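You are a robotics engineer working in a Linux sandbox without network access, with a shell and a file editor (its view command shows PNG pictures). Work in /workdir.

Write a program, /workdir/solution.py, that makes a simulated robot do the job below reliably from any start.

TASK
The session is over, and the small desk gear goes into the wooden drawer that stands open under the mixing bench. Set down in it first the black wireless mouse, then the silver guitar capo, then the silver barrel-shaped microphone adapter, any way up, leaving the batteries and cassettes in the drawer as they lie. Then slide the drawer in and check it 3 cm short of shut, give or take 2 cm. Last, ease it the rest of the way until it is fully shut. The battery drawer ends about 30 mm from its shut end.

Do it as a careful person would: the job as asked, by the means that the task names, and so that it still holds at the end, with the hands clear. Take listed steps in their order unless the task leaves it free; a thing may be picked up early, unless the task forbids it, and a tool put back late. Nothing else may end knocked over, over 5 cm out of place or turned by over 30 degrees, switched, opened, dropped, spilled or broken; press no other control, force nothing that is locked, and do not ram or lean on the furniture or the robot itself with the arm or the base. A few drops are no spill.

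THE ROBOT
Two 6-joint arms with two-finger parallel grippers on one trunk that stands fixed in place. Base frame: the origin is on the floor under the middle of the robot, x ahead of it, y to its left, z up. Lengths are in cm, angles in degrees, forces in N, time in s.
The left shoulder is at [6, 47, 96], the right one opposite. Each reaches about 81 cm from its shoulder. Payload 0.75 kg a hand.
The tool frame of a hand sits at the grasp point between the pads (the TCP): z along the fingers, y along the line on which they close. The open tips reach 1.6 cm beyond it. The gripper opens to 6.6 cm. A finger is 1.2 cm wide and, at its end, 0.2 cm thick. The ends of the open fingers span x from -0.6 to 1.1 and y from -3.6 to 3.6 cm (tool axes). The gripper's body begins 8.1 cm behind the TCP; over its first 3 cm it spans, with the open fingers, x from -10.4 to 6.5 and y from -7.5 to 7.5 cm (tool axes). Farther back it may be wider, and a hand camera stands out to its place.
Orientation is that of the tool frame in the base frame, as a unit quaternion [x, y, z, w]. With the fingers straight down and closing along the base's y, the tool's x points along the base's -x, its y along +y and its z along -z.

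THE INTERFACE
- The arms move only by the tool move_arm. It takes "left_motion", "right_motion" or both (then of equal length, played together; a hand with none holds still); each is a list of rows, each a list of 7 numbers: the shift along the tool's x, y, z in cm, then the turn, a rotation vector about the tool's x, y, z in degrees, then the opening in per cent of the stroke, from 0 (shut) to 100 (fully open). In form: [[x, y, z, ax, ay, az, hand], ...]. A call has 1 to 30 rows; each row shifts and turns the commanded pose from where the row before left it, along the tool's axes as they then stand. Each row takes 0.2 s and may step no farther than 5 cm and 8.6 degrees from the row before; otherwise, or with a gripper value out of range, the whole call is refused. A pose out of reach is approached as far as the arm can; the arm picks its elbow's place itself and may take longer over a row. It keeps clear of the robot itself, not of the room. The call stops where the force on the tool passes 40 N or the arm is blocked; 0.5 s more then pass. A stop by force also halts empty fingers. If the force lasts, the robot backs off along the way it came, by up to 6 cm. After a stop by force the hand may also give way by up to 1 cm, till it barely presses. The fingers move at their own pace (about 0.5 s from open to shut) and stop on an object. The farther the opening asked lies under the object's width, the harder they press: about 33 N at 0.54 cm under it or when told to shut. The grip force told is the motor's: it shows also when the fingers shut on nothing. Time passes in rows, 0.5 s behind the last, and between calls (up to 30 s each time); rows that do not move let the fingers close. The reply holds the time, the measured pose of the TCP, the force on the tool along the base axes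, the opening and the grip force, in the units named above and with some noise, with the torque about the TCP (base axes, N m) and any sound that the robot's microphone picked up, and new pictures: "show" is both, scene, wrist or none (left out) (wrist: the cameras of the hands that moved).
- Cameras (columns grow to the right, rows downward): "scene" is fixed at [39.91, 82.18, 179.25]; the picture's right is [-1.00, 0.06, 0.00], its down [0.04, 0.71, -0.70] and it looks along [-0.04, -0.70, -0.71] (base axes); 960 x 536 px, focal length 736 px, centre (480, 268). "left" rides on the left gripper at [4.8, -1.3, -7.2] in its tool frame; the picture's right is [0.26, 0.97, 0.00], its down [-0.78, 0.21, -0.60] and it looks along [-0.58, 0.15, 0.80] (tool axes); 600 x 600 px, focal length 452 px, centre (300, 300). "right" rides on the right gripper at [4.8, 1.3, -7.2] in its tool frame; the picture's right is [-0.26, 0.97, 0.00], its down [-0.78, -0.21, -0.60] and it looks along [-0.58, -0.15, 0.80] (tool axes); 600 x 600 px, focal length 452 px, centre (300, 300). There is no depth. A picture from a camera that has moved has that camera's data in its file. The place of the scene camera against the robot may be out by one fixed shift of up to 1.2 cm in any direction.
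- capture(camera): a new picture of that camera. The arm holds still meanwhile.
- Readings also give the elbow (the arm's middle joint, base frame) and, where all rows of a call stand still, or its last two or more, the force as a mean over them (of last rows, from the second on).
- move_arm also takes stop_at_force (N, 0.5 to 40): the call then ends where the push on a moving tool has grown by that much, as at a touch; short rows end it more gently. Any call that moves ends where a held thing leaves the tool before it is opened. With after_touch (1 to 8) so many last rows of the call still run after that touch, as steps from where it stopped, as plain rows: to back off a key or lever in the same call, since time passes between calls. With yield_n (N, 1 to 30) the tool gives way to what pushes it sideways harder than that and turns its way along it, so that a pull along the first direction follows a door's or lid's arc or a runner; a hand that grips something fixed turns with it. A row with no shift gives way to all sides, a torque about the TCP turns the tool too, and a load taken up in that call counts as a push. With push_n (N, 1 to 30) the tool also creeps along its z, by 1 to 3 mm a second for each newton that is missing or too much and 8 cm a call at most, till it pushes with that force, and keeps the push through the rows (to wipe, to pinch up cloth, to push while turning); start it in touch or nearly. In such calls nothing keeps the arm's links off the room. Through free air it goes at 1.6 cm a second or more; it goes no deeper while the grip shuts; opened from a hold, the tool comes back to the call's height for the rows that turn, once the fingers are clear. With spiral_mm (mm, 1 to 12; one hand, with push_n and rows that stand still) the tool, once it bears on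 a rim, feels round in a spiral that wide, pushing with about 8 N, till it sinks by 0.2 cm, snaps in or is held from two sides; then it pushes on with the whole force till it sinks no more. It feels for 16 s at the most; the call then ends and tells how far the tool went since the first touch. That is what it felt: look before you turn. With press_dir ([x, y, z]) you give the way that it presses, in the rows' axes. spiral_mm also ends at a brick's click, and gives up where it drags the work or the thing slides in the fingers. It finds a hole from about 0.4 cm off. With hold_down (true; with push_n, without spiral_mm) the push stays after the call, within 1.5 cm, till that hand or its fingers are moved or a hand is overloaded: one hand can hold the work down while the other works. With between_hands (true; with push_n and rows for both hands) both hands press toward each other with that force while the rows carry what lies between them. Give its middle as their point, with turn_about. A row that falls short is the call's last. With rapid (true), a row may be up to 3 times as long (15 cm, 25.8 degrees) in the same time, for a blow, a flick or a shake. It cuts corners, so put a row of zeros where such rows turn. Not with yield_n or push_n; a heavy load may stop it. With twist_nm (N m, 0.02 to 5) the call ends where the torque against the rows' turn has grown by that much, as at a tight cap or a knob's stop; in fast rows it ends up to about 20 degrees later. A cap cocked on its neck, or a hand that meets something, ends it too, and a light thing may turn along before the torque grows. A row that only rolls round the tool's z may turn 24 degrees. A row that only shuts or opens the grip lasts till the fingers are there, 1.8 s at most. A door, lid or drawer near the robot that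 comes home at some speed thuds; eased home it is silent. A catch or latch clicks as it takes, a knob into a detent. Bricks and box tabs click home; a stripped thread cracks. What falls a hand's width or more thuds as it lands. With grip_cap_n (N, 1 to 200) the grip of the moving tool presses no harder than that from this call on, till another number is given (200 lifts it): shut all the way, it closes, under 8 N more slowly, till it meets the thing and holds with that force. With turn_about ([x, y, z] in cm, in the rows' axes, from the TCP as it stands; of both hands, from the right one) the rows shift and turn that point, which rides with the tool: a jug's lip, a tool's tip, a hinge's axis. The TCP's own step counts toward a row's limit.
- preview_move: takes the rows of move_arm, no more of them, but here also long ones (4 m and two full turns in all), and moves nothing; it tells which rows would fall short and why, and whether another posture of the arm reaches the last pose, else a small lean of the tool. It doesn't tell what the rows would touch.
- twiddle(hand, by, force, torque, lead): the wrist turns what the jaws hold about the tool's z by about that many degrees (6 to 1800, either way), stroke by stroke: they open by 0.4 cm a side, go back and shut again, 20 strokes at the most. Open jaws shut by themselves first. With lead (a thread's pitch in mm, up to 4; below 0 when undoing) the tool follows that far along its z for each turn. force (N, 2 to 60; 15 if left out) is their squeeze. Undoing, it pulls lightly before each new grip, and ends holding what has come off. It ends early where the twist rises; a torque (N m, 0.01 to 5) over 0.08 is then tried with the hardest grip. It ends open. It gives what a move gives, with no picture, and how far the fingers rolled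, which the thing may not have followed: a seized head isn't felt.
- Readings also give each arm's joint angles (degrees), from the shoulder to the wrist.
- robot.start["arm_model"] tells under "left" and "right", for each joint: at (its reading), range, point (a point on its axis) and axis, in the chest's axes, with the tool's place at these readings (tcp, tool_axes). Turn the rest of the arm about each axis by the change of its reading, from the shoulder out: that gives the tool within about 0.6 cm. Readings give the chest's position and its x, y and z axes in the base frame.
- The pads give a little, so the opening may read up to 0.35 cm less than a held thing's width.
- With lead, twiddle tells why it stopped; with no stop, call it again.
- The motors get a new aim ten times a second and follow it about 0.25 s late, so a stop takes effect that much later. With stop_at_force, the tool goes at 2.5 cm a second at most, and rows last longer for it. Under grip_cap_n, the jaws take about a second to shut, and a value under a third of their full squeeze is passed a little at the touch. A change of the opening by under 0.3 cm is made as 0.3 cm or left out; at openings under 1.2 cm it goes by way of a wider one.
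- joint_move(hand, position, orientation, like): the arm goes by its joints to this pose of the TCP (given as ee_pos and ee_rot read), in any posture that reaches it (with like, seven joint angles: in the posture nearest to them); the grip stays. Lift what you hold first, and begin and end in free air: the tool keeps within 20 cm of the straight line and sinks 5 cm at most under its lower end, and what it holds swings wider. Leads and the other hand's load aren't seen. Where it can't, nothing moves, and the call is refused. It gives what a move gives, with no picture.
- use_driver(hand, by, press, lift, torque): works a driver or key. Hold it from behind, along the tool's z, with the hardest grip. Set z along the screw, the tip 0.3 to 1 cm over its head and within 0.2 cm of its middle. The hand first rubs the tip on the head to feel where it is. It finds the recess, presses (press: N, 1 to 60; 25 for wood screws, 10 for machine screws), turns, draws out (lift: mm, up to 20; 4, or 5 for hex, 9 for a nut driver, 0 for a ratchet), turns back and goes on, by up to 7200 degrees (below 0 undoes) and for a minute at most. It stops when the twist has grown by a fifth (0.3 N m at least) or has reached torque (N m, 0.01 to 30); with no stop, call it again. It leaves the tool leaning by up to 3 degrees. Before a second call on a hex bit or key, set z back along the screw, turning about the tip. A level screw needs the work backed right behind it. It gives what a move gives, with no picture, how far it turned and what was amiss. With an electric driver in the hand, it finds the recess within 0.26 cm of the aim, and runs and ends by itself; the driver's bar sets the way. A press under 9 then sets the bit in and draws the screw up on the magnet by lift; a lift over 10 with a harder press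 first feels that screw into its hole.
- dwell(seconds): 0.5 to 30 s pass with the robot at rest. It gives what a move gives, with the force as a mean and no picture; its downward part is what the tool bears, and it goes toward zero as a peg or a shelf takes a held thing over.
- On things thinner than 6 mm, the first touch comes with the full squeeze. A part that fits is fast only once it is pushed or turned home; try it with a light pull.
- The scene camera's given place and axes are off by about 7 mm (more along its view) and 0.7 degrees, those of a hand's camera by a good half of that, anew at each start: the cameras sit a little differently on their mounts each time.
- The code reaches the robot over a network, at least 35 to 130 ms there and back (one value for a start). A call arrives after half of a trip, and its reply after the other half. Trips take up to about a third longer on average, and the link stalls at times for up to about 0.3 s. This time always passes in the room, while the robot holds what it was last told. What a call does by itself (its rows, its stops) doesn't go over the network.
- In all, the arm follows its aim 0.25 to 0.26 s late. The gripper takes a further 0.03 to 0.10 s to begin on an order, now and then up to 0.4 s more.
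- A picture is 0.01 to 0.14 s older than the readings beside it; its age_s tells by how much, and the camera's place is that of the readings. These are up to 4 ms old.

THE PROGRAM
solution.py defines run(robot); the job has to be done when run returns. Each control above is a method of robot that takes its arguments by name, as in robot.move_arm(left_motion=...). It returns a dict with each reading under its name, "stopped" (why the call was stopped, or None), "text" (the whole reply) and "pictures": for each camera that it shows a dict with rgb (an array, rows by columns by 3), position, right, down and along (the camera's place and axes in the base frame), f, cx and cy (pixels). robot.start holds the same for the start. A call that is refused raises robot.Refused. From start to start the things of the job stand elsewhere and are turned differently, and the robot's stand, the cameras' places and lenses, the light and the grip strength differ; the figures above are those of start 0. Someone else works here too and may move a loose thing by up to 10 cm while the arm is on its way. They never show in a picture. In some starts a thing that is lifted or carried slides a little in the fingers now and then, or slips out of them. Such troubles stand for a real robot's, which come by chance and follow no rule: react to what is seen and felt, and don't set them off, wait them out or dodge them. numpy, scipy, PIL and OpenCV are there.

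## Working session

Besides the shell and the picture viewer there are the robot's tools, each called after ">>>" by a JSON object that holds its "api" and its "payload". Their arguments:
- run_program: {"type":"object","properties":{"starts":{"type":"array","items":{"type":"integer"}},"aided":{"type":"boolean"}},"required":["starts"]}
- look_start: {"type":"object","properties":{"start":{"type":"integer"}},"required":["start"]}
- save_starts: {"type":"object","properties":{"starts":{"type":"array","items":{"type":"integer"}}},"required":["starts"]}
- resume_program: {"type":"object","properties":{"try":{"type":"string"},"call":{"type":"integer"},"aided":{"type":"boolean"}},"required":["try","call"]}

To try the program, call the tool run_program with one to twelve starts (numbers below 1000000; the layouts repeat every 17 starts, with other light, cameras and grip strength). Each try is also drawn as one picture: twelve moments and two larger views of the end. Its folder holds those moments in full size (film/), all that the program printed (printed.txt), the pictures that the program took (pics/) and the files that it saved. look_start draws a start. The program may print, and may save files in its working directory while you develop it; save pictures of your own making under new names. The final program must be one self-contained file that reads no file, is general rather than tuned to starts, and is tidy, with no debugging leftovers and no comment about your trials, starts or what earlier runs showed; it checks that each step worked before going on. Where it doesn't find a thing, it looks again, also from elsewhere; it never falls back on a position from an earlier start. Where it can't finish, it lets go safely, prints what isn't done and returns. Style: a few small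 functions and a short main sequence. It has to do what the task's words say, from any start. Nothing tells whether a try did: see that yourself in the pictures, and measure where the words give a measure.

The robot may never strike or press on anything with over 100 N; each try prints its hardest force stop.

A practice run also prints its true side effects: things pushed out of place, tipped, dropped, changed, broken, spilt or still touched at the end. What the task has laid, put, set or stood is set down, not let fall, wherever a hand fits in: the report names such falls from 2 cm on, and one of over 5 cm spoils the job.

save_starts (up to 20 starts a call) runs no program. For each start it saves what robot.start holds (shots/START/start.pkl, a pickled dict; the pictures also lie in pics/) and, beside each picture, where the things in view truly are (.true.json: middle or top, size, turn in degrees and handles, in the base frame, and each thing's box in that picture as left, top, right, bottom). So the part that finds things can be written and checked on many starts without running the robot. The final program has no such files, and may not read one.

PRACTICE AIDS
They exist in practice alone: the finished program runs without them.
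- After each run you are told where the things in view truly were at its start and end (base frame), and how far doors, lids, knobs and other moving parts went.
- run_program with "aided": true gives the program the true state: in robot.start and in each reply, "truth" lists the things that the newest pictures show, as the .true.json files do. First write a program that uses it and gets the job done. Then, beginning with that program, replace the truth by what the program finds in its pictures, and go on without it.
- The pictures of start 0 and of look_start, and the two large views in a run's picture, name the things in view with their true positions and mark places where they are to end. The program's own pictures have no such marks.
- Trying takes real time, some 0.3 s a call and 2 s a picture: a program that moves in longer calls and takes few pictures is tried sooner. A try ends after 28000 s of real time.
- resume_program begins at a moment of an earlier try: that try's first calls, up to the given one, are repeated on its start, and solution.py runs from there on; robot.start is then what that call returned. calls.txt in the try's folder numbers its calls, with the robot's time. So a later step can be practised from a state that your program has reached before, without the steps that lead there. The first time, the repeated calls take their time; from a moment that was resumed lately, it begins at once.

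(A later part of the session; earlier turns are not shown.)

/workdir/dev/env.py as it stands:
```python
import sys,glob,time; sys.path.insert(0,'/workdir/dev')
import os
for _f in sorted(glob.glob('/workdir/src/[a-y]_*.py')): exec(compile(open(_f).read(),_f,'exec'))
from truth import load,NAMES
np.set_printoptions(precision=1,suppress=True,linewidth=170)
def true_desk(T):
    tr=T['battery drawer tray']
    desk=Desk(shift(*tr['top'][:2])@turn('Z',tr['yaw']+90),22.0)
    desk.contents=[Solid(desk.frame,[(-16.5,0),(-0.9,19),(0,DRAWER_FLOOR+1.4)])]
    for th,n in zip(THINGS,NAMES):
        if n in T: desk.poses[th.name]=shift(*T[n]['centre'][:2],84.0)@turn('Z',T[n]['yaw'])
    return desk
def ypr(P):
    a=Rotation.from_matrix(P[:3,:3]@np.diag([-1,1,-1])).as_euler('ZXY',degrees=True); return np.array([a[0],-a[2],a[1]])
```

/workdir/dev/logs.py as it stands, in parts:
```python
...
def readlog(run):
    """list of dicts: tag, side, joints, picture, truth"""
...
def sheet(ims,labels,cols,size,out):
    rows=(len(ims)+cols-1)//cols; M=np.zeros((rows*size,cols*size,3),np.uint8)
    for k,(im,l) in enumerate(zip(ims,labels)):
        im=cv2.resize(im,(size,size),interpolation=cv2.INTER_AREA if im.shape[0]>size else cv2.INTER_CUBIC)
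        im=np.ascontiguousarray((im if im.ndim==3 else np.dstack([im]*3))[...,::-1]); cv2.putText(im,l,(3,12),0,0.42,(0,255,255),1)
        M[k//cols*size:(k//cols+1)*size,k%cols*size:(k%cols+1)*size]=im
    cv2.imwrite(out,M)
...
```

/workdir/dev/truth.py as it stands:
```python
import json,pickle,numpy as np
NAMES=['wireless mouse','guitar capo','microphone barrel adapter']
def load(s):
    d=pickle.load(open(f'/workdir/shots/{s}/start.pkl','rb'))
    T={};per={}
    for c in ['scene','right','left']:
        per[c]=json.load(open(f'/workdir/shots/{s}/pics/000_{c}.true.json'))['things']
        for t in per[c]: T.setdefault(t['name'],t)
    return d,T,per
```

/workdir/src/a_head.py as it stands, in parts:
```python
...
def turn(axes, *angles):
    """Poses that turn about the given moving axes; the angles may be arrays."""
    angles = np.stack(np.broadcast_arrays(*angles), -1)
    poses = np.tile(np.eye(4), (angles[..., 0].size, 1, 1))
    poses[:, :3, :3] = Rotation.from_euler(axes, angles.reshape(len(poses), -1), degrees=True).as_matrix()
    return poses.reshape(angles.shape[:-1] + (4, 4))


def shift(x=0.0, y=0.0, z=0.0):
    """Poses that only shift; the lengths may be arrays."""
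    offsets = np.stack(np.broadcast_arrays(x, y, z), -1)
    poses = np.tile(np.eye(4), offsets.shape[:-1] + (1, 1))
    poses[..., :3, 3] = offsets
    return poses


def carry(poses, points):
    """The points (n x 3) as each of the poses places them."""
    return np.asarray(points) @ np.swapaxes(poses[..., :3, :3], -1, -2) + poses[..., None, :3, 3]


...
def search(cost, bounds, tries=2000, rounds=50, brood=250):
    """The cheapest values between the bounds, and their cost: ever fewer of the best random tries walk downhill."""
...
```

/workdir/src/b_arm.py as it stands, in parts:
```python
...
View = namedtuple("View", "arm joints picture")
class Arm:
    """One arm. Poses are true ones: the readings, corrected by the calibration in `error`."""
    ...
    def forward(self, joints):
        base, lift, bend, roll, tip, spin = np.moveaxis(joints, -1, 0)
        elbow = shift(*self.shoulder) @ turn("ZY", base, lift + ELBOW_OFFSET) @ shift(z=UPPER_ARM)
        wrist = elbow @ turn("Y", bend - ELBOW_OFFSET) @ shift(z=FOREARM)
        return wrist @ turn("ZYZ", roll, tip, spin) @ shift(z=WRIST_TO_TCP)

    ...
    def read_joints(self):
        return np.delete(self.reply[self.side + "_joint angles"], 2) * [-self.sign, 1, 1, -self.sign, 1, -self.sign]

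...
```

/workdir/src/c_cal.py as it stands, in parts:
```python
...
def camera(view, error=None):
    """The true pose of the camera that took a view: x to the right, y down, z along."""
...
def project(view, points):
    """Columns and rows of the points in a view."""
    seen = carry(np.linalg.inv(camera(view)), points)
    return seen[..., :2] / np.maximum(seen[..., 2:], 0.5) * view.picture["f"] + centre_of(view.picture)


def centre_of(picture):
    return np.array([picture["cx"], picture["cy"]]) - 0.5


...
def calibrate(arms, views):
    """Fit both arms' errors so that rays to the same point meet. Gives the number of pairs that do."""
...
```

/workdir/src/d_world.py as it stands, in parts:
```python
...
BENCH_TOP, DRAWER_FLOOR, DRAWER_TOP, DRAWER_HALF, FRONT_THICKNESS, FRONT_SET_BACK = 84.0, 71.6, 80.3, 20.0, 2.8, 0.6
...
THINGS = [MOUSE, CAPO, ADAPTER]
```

```bash
cd /workdir && cat >> dev/env.py <<'E'
import pickle
from logs import readlog,sheet
def getrun(run,recal=False):
    start,V=readlog(run)
    class R: pass
    R.start=start
    arms=[Arm(R,x) for x in('left','right')]; views=[]
    for v in V:
        if v['side']=='scene': views.append(None); continue
        a=arms[v['side']=='right']; a.reply=v['reply']; views.append(View(a,a.read_joints(),v['picture']))
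    f=f'/workdir/runs/{run}/cal.npy'
    if recal or not os.path.exists(f):
        calibrate(arms,views[:16]); np.save(f,[a.error for a in arms])
    arms[0].error,arms[1].error=np.load(f)
    s=int(run.split('start')[1])%17; tr=load(s)[1]['battery drawer tray']
    return arms,views,V,shift(*tr['top'][:2])@turn('Z',tr['yaw']+90)
def RUNS(*p): return [os.path.basename(x) for q in (p or ('005','006')) for x in sorted(glob.glob(f'/workdir/runs/{q}_start*'))]
E
cat > dev/p1.py <<'E'
exec(open('/workdir/dev/env.py').read())
def onplane(view,px,z):
    c=camera(view); r=np.concatenate([(px-centre_of(view.picture))/view.picture['f'],np.ones(px.shape[:-1]+(1,))],-1)@c[:3,:3].T
    return c[:3,3]+r*((z-c[2,3])/np.minimum(r[...,2],-1e-3))[...,None]
rows=[]
for run in RUNS():
    arms,views,V,B=getrun(run)
    if run not in sys.argv[1:]: continue
    ims=[]
    segs=[]
    for v in views[:16]:
        g=(255*(cv2.cvtColor(v.picture['rgb'],cv2.COLOR_RGB2GRAY)/255)**0.6).astype(np.uint8)
        l=cv2.createLineSegmentDetector().detect(g)[0].reshape(-1,2,2); segs.append(l[np.linalg.norm(l[:,0]-l[:,1],axis=1)>25])
    for z in (84,80.3,79.4):
        im=np.zeros((600,600),np.float32)
        for v,l in zip(views,segs):
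            p=carry(np.linalg.inv(B),onplane(v,l,z).reshape(-1,3))[:,:2].reshape(-1,2,2); t=np.zeros((600,600),np.uint8)
            for a,b in p:
                if np.abs([a,b]).max()<150: cv2.line(t,(int(300-a[1]*8),int(250-a[0]*8)),(int(300-b[1]*8),int(250-b[0]*8)),255,1,cv2.LINE_AA)
            im+=t*0.3
        ims.append(np.clip(im,0,255).astype(np.uint8))
    rows.append(np.hstack(ims))
cv2.imwrite('/workdir/dev/m1.png',np.vstack(rows))
E
python dev/p1.py 005_start5 006_start9
```

```text
(no output)
```

View /workdir/dev/m1.png

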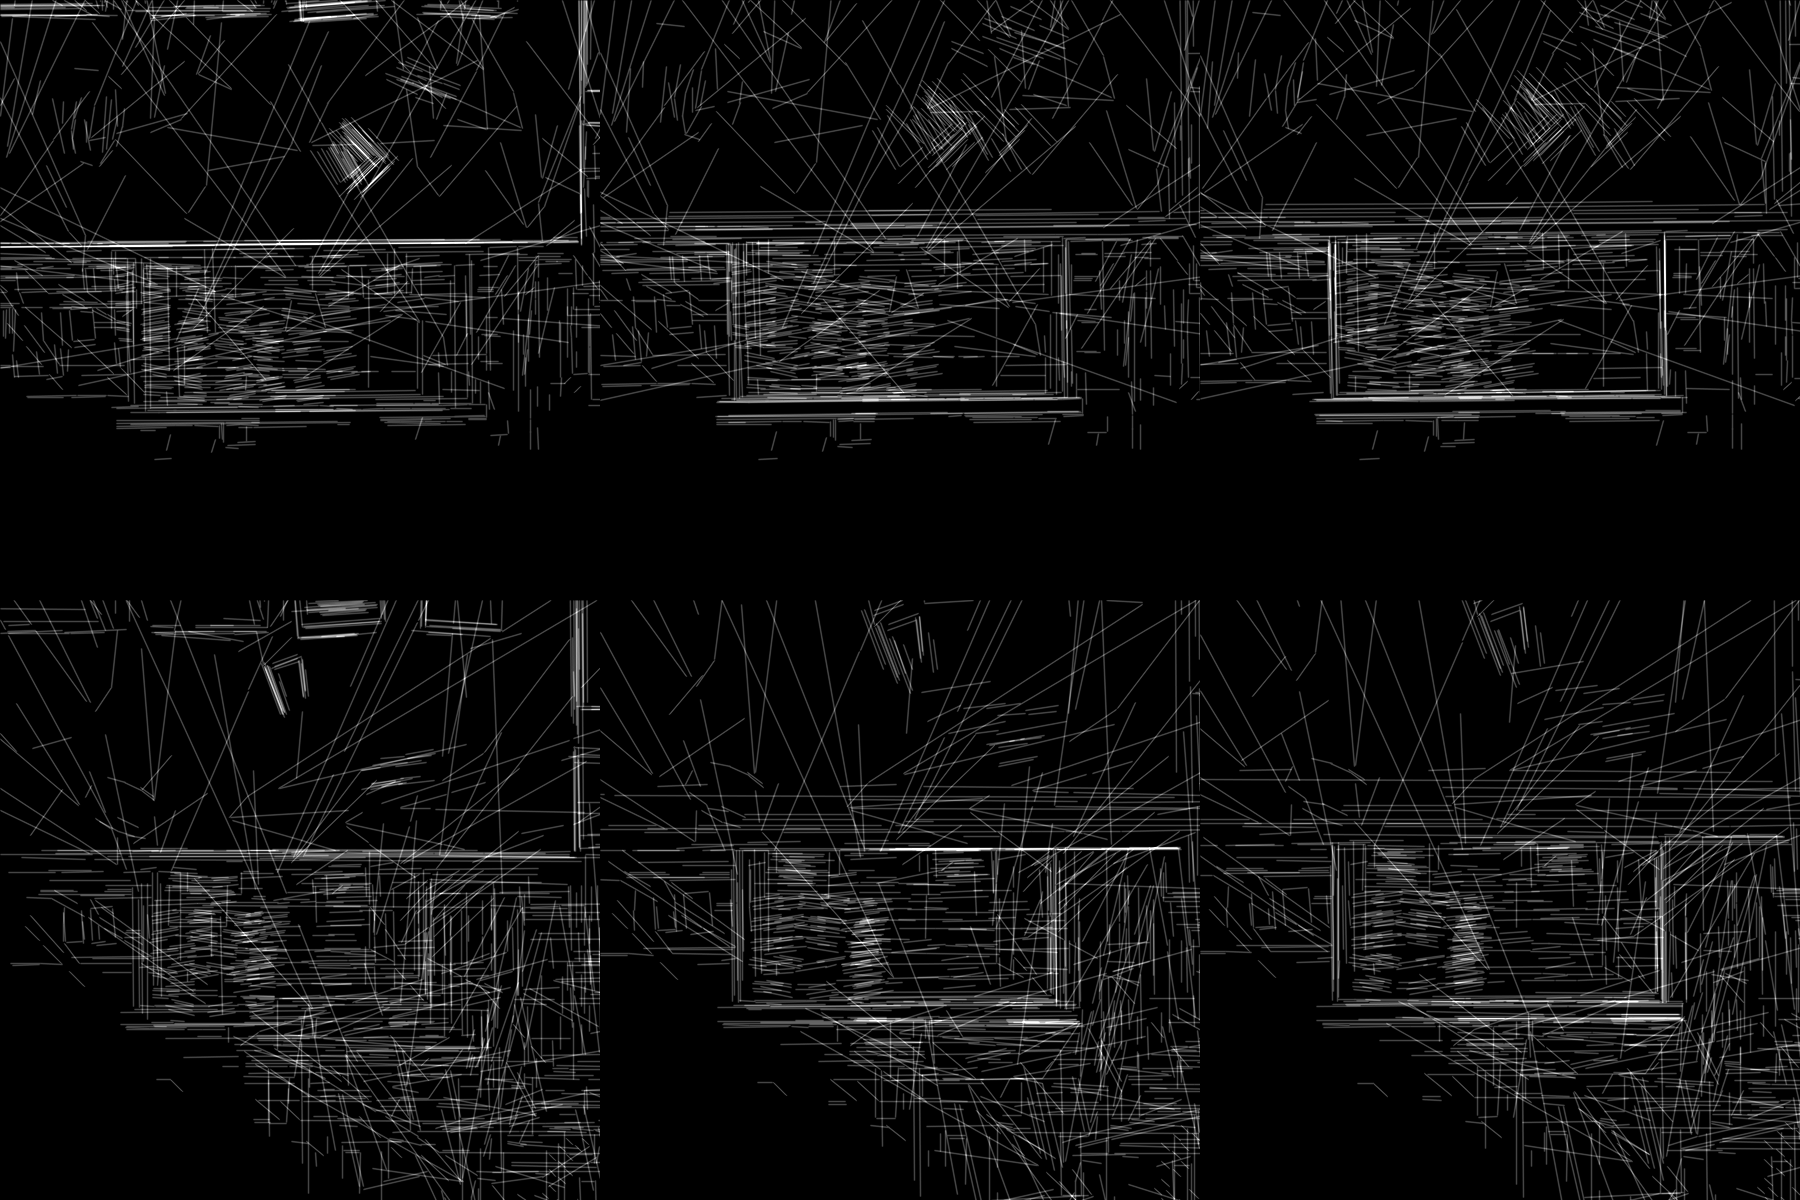

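```bash
cd /workdir && cat > dev/p2.py <<'E'
exec(open('/workdir/dev/env.py').read())
ims=[];labs=[]
for run in RUNS()[:10:2]:
    arms,views,V,B=getrun(run)
    for a in arms:
        vs=[v for v in views if v and v.arm is a][:8]
        m=np.mean([np.log(cv2.cvtColor(v.picture['rgb'],cv2.COLOR_RGB2GRAY)+5.) for v in vs],0)
        m=cv2.normalize(m,None,0,255,cv2.NORM_MINMAX).astype(np.uint8)
        v=vs[0]; H=a.forward(v.joints+a.error[:6])
        big=cv2.cvtColor(cv2.resize(m,None,fx=2,fy=2,interpolation=cv2.INTER_CUBIC),cv2.COLOR_GRAY2RGB)
        for s in(1,-1):
            px=project(v,carry(H,[(-1.65,3.3*s,-4.3),(0,3.3*s,1.6),(1,3.3*s,1.6),(2.8,3.3*s,-3.5)]))*2+.5
            for p,q in zip(px[:-1],px[1:]):
                for t in np.linspace(0,1,int(np.linalg.norm(p-q)/14)+1): cv2.circle(big,tuple((p+t*(q-p)).round().astype(int)),1,(255,0,0),-1)
        for s in(1,-1):
            c=(project(v,carry(H,[(0.5,3.3*s,1.2)]))[0]*2).astype(int)
            ims.append(big[c[1]-130:c[1]+170,c[0]-150:c[0]+150]); labs.append(run[4:]+a.side[0]+str(a.error[6:9]))
o=np.arange(20).reshape(5,4).T.ravel()
sheet([ims[i] for i in o],[labs[i] for i in o],5,300,'/workdir/dev/m1.png')
E
python dev/p2.py
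```

```text
(no output)
```

View /workdir/dev/m1.png

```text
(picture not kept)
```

```bash
cd /workdir && cat >> dev/env.py <<'E'
def tpose(v,thing):
    n=NAMES[THINGS.index(thing)]
    for t in v['truth'] or []:
        if t['name']==n: return shift(*t['centre'][:2],84.0 if t['centre'][2]>82 else DRAWER_FLOOR)@turn('Z',t['yaw']),t
    return None,None
E
cat > dev/p3.py <<'E'
exec(open('/workdir/dev/env.py').read())
ims=[[] for _ in range(6)];labs=[[] for _ in range(6)]
for run in RUNS():
    arms,views,V,B=getrun(run)
    for k,th in enumerate(THINGS):
        i=[i for i,v in enumerate(V) if v['tag']=='look '+th.name][int(sys.argv[1])]
        P,_=tpose(V[i],th); c=project(views[i],[P[:3,3]+(0,0,1)])[0].astype(int)
        im=np.pad(views[i].picture['rgb'],((150,150),(150,150),(0,0)))[c[1]+30:c[1]+270,c[0]+30:c[0]+270]
        f=cv2.GaussianBlur(im.astype(np.float32),(0,0),1.2)+3; ch=np.log(f[...,0]/f[...,2])
        ims[2*k].append((255*(im/255)**0.7).astype(np.uint8)); ims[2*k+1].append(np.clip(ch*200+40,0,255).astype(np.uint8)); labs[2*k].append(run[4:]); labs[2*k+1].append('')
sheet(sum(ims,[]),sum(labs,[]),10,190,'/workdir/dev/m1.png')
E
python dev/p3.py 0
```

```text
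Traceback (most recent call last):
  File "/workdir/dev/p3.py", line 9, in <module>
    f=cv2.GaussianBlur(im.astype(np.float32),(0,0),1.2)+3; ch=np.log(f[...,0]/f[...,2])
      ~~~~~~~~~~~~~~~~^^^^^^^^^^^^^^^^^^^^^^^^^^^^^^^^^
cv2.error: OpenCV(4.12.0) /io/opencv/modules/imgproc/src/smooth.dispatch.cpp:618: error: (-215:Assertion failed) !_src.empty() in function 'GaussianBlur'
```

View /workdir/dev/m1.png

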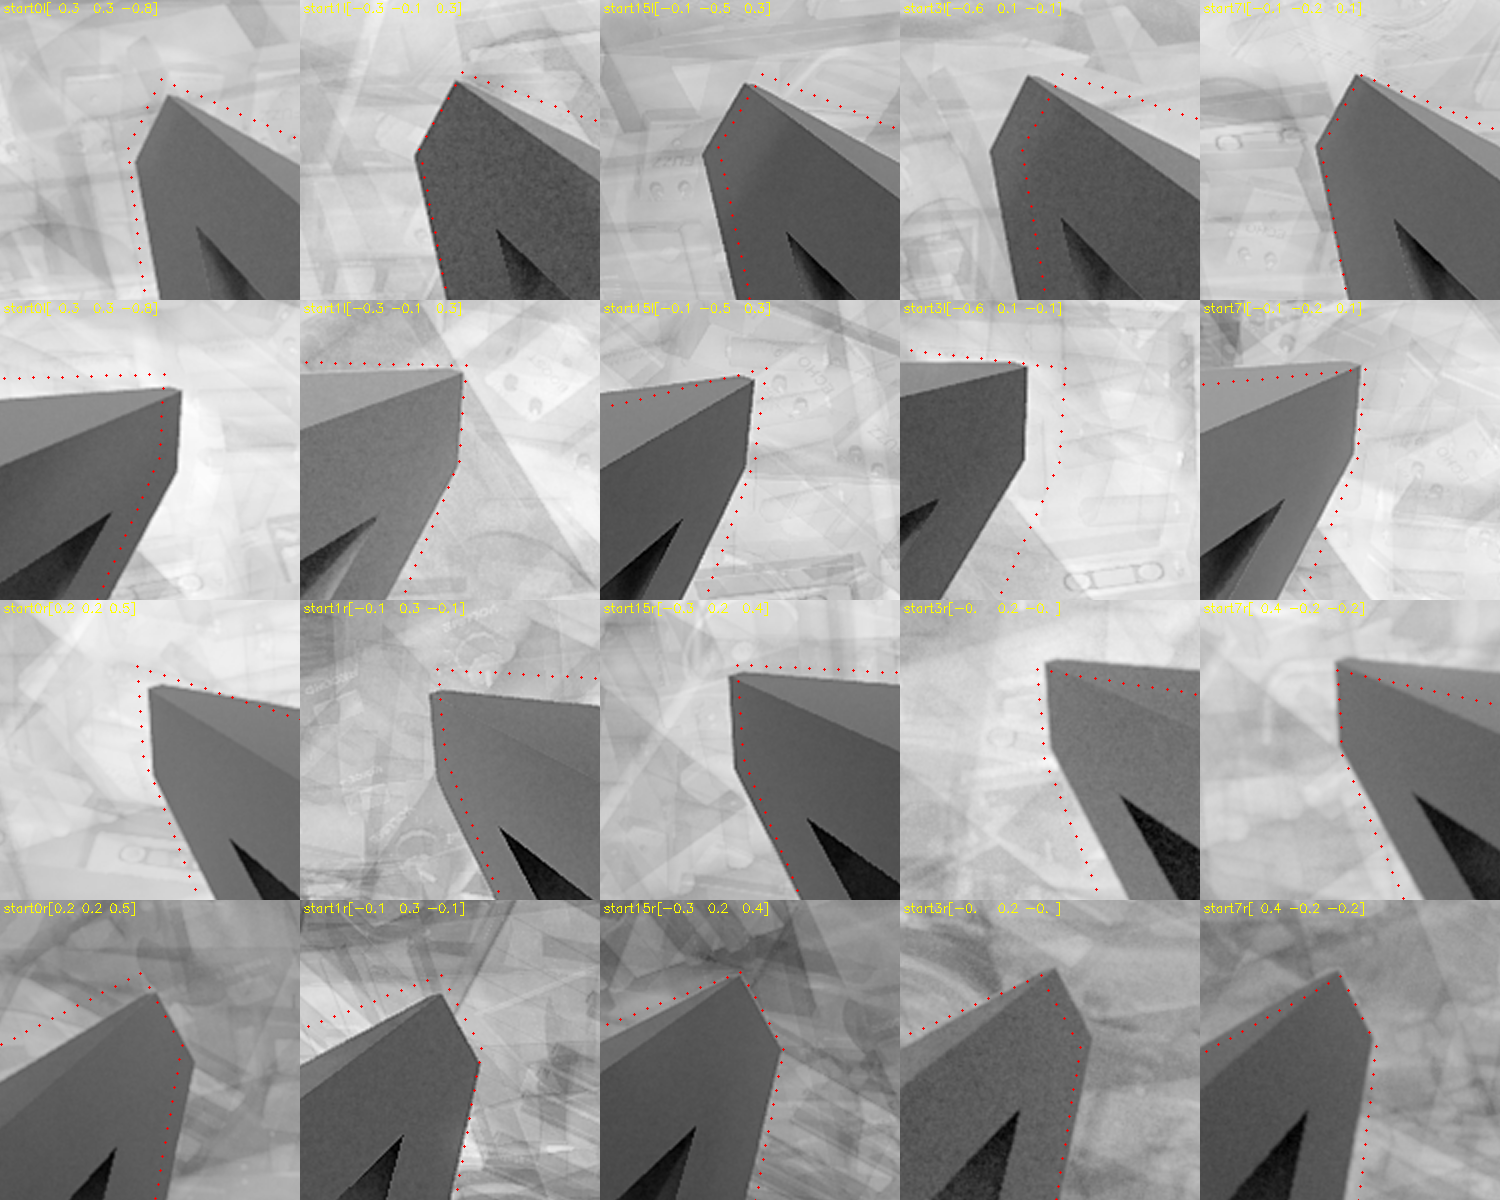

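```bash
cd /workdir && sed -i "s/im=np.pad.*/im=cv2.getRectSubPix(views[i].picture['rgb'],(240,240),tuple(map(float,np.clip(c,0,599))))/" dev/p3.py && python dev/p3.py 0 && cp dev/m1.png dev/m2.png
```

```text
(no output)
```

View /workdir/dev/m2.png

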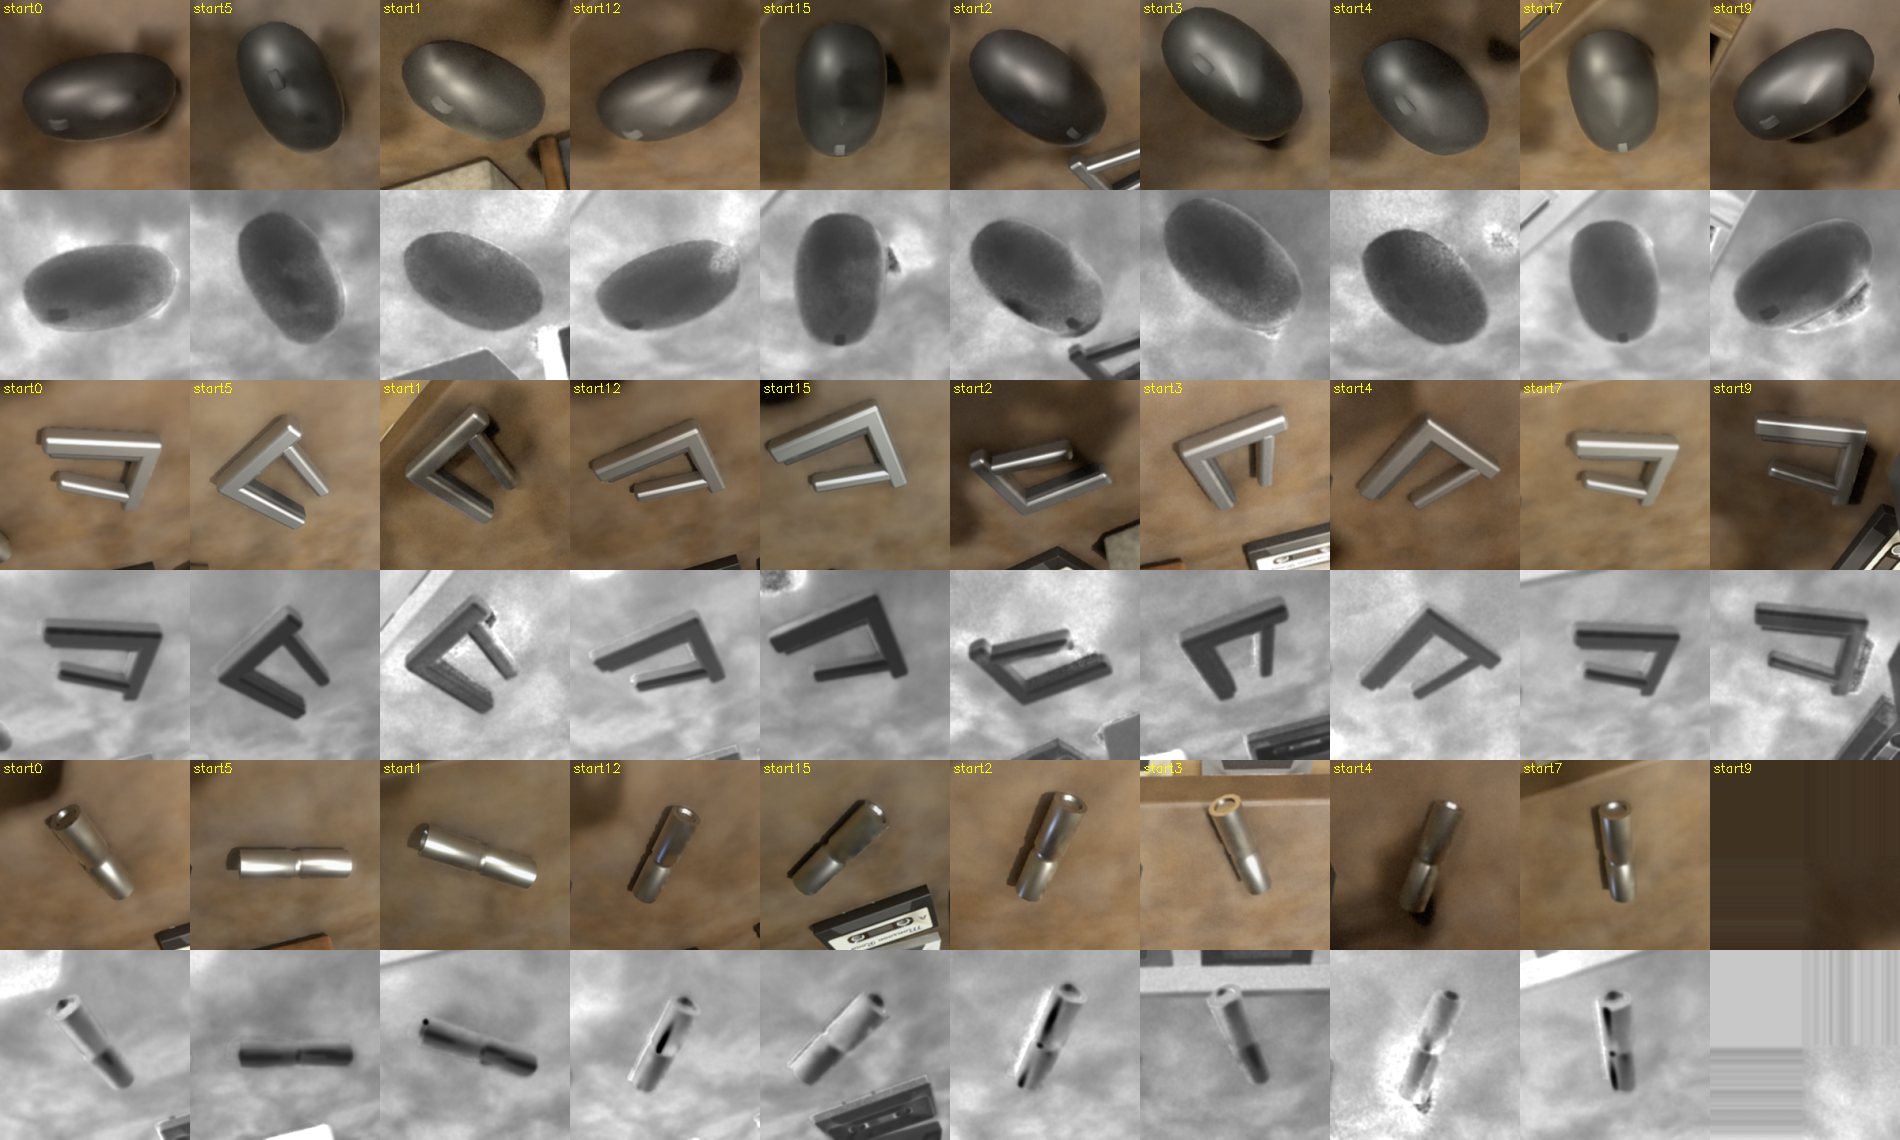

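```bash
cd /workdir && cat > dev/p4.py <<'E'
exec(open('/workdir/dev/env.py').read())
from scipy.ndimage import map_coordinates
np.set_printoptions(precision=2)
def sample(image,px): return map_coordinates(image,[px[...,1],px[...,0]],order=1,mode='nearest')
D=[]
for run in RUNS():
    arms,views,V,B=getrun(run)
    for a in arms:
        vs=[v for v in views if v and v.arm is a][:8]
        m=cv2.GaussianBlur(np.mean([np.log(cv2.cvtColor(v.picture['rgb'],cv2.COLOR_RGB2GRAY)+5.) for v in vs],0),(0,0),1.0)
        v=vs[0]; D.append((m,np.linalg.inv(camera(v))@a.forward(v.joints+a.error[:6]),v.picture['f'],a.side))
def rim(s):
    a,w,t,b,c=s
    corners=np.array([(a,3.3,-1.4),(0,3.3,1.6),(w,3.3,1.6),(w,3.3+t,1.6),(w+b,3.3+t+c,-0.4)])
    return np.vstack([np.linspace(p,q,n,endpoint=False) for p,q,n in zip(corners,corners[1:],(20,14,2,20))])
def score(d,pts,off):
    m,T,f,_=d; tot=0
    for s in(1,-1):
        p=carry(T@shift(*off.T[:3]),pts*(1,s,1)); px=p[...,:2]/p[...,2:]*f+299.5
        t=np.gradient(px,axis=-2); n=t[...,::-1]*(s,-s)/np.linalg.norm(t,axis=-1,keepdims=True)
        tot=tot+(sample(m,px+1.5*n)-sample(m,px-1.5*n)).mean(-1)
    return tot/2
s=np.array([-0.84,1.0,0.15,0.7,0.5])
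for it in range(3):
    offs=[search(lambda o:-score(d,rim(s),o),[(-.9,.9)]*3,3000,20) for d in D]
    print(np.mean([c for o,c in offs]),np.mean([o for o,c in offs],0),np.std([o for o,c in offs],0))
    r=minimize(lambda s:-sum(score(d,rim(s),o) for d,(o,c) in zip(D,offs))/len(D),s,method='Nelder-Mead',options=dict(initial_simplex=s+np.r_[np.zeros((1,5)),0.15*np.eye(5)])); s=r.x; print(s,r.fun)
for d,(o,c) in zip(D,offs): print(d[3],o,round(c,2))
E
python dev/p4.py
```

```text
-0.36466915023688773 [-0.09  0.    0.1 ] [0.18 0.13 0.2 ]
[-0.59  1.01  0.2   0.4   0.89] -0.5083292325156319
-0.590689836512056 [-0.09 -0.02  0.03] [0.11 0.13 0.1 ]
[-0.59  1.01  0.17  0.4   0.88] -0.59208230869689
-0.5929487542491109 [-0.09 -0.02  0.03] [0.11 0.13 0.11]
[-0.59  1.01  0.16  0.41  0.88] -0.5936310029788124
left [-0.18  0.18  0.05] -0.73
right [-0.24  0.08 -0.06] -0.65
left [0.02 0.01 0.26] -0.75
right [-0.07  0.04  0.3 ] -0.66
left [-0.11 -0.03  0.01] -0.59
right [-0.23 -0.11 -0.  ] -0.66
left [-0.06 -0.07 -0.13] -0.6
right [-0.22 -0.14 -0.12] -0.56
left [-0.2  -0.11  0.07] -0.68
right [-0.11 -0.08  0.04] -0.51
left [-0.07 -0.   -0.07] -0.79
right [ 0.03  0.1  -0.03] -0.47
left [-0.1  -0.36  0.  ] -0.74
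right [-0.03  0.11  0.15] -0.56
left [ 0.02 -0.04  0.04] -0.69
right [-0.22  0.07 -0.04] -0.48
left [-0.03 -0.07  0.04] -0.5
right [ 0.09 -0.01  0.01] -0.51
left [-0.19 -0.12 -0.03] -0.47
right [0.15 0.22 0.02] -0.27
```

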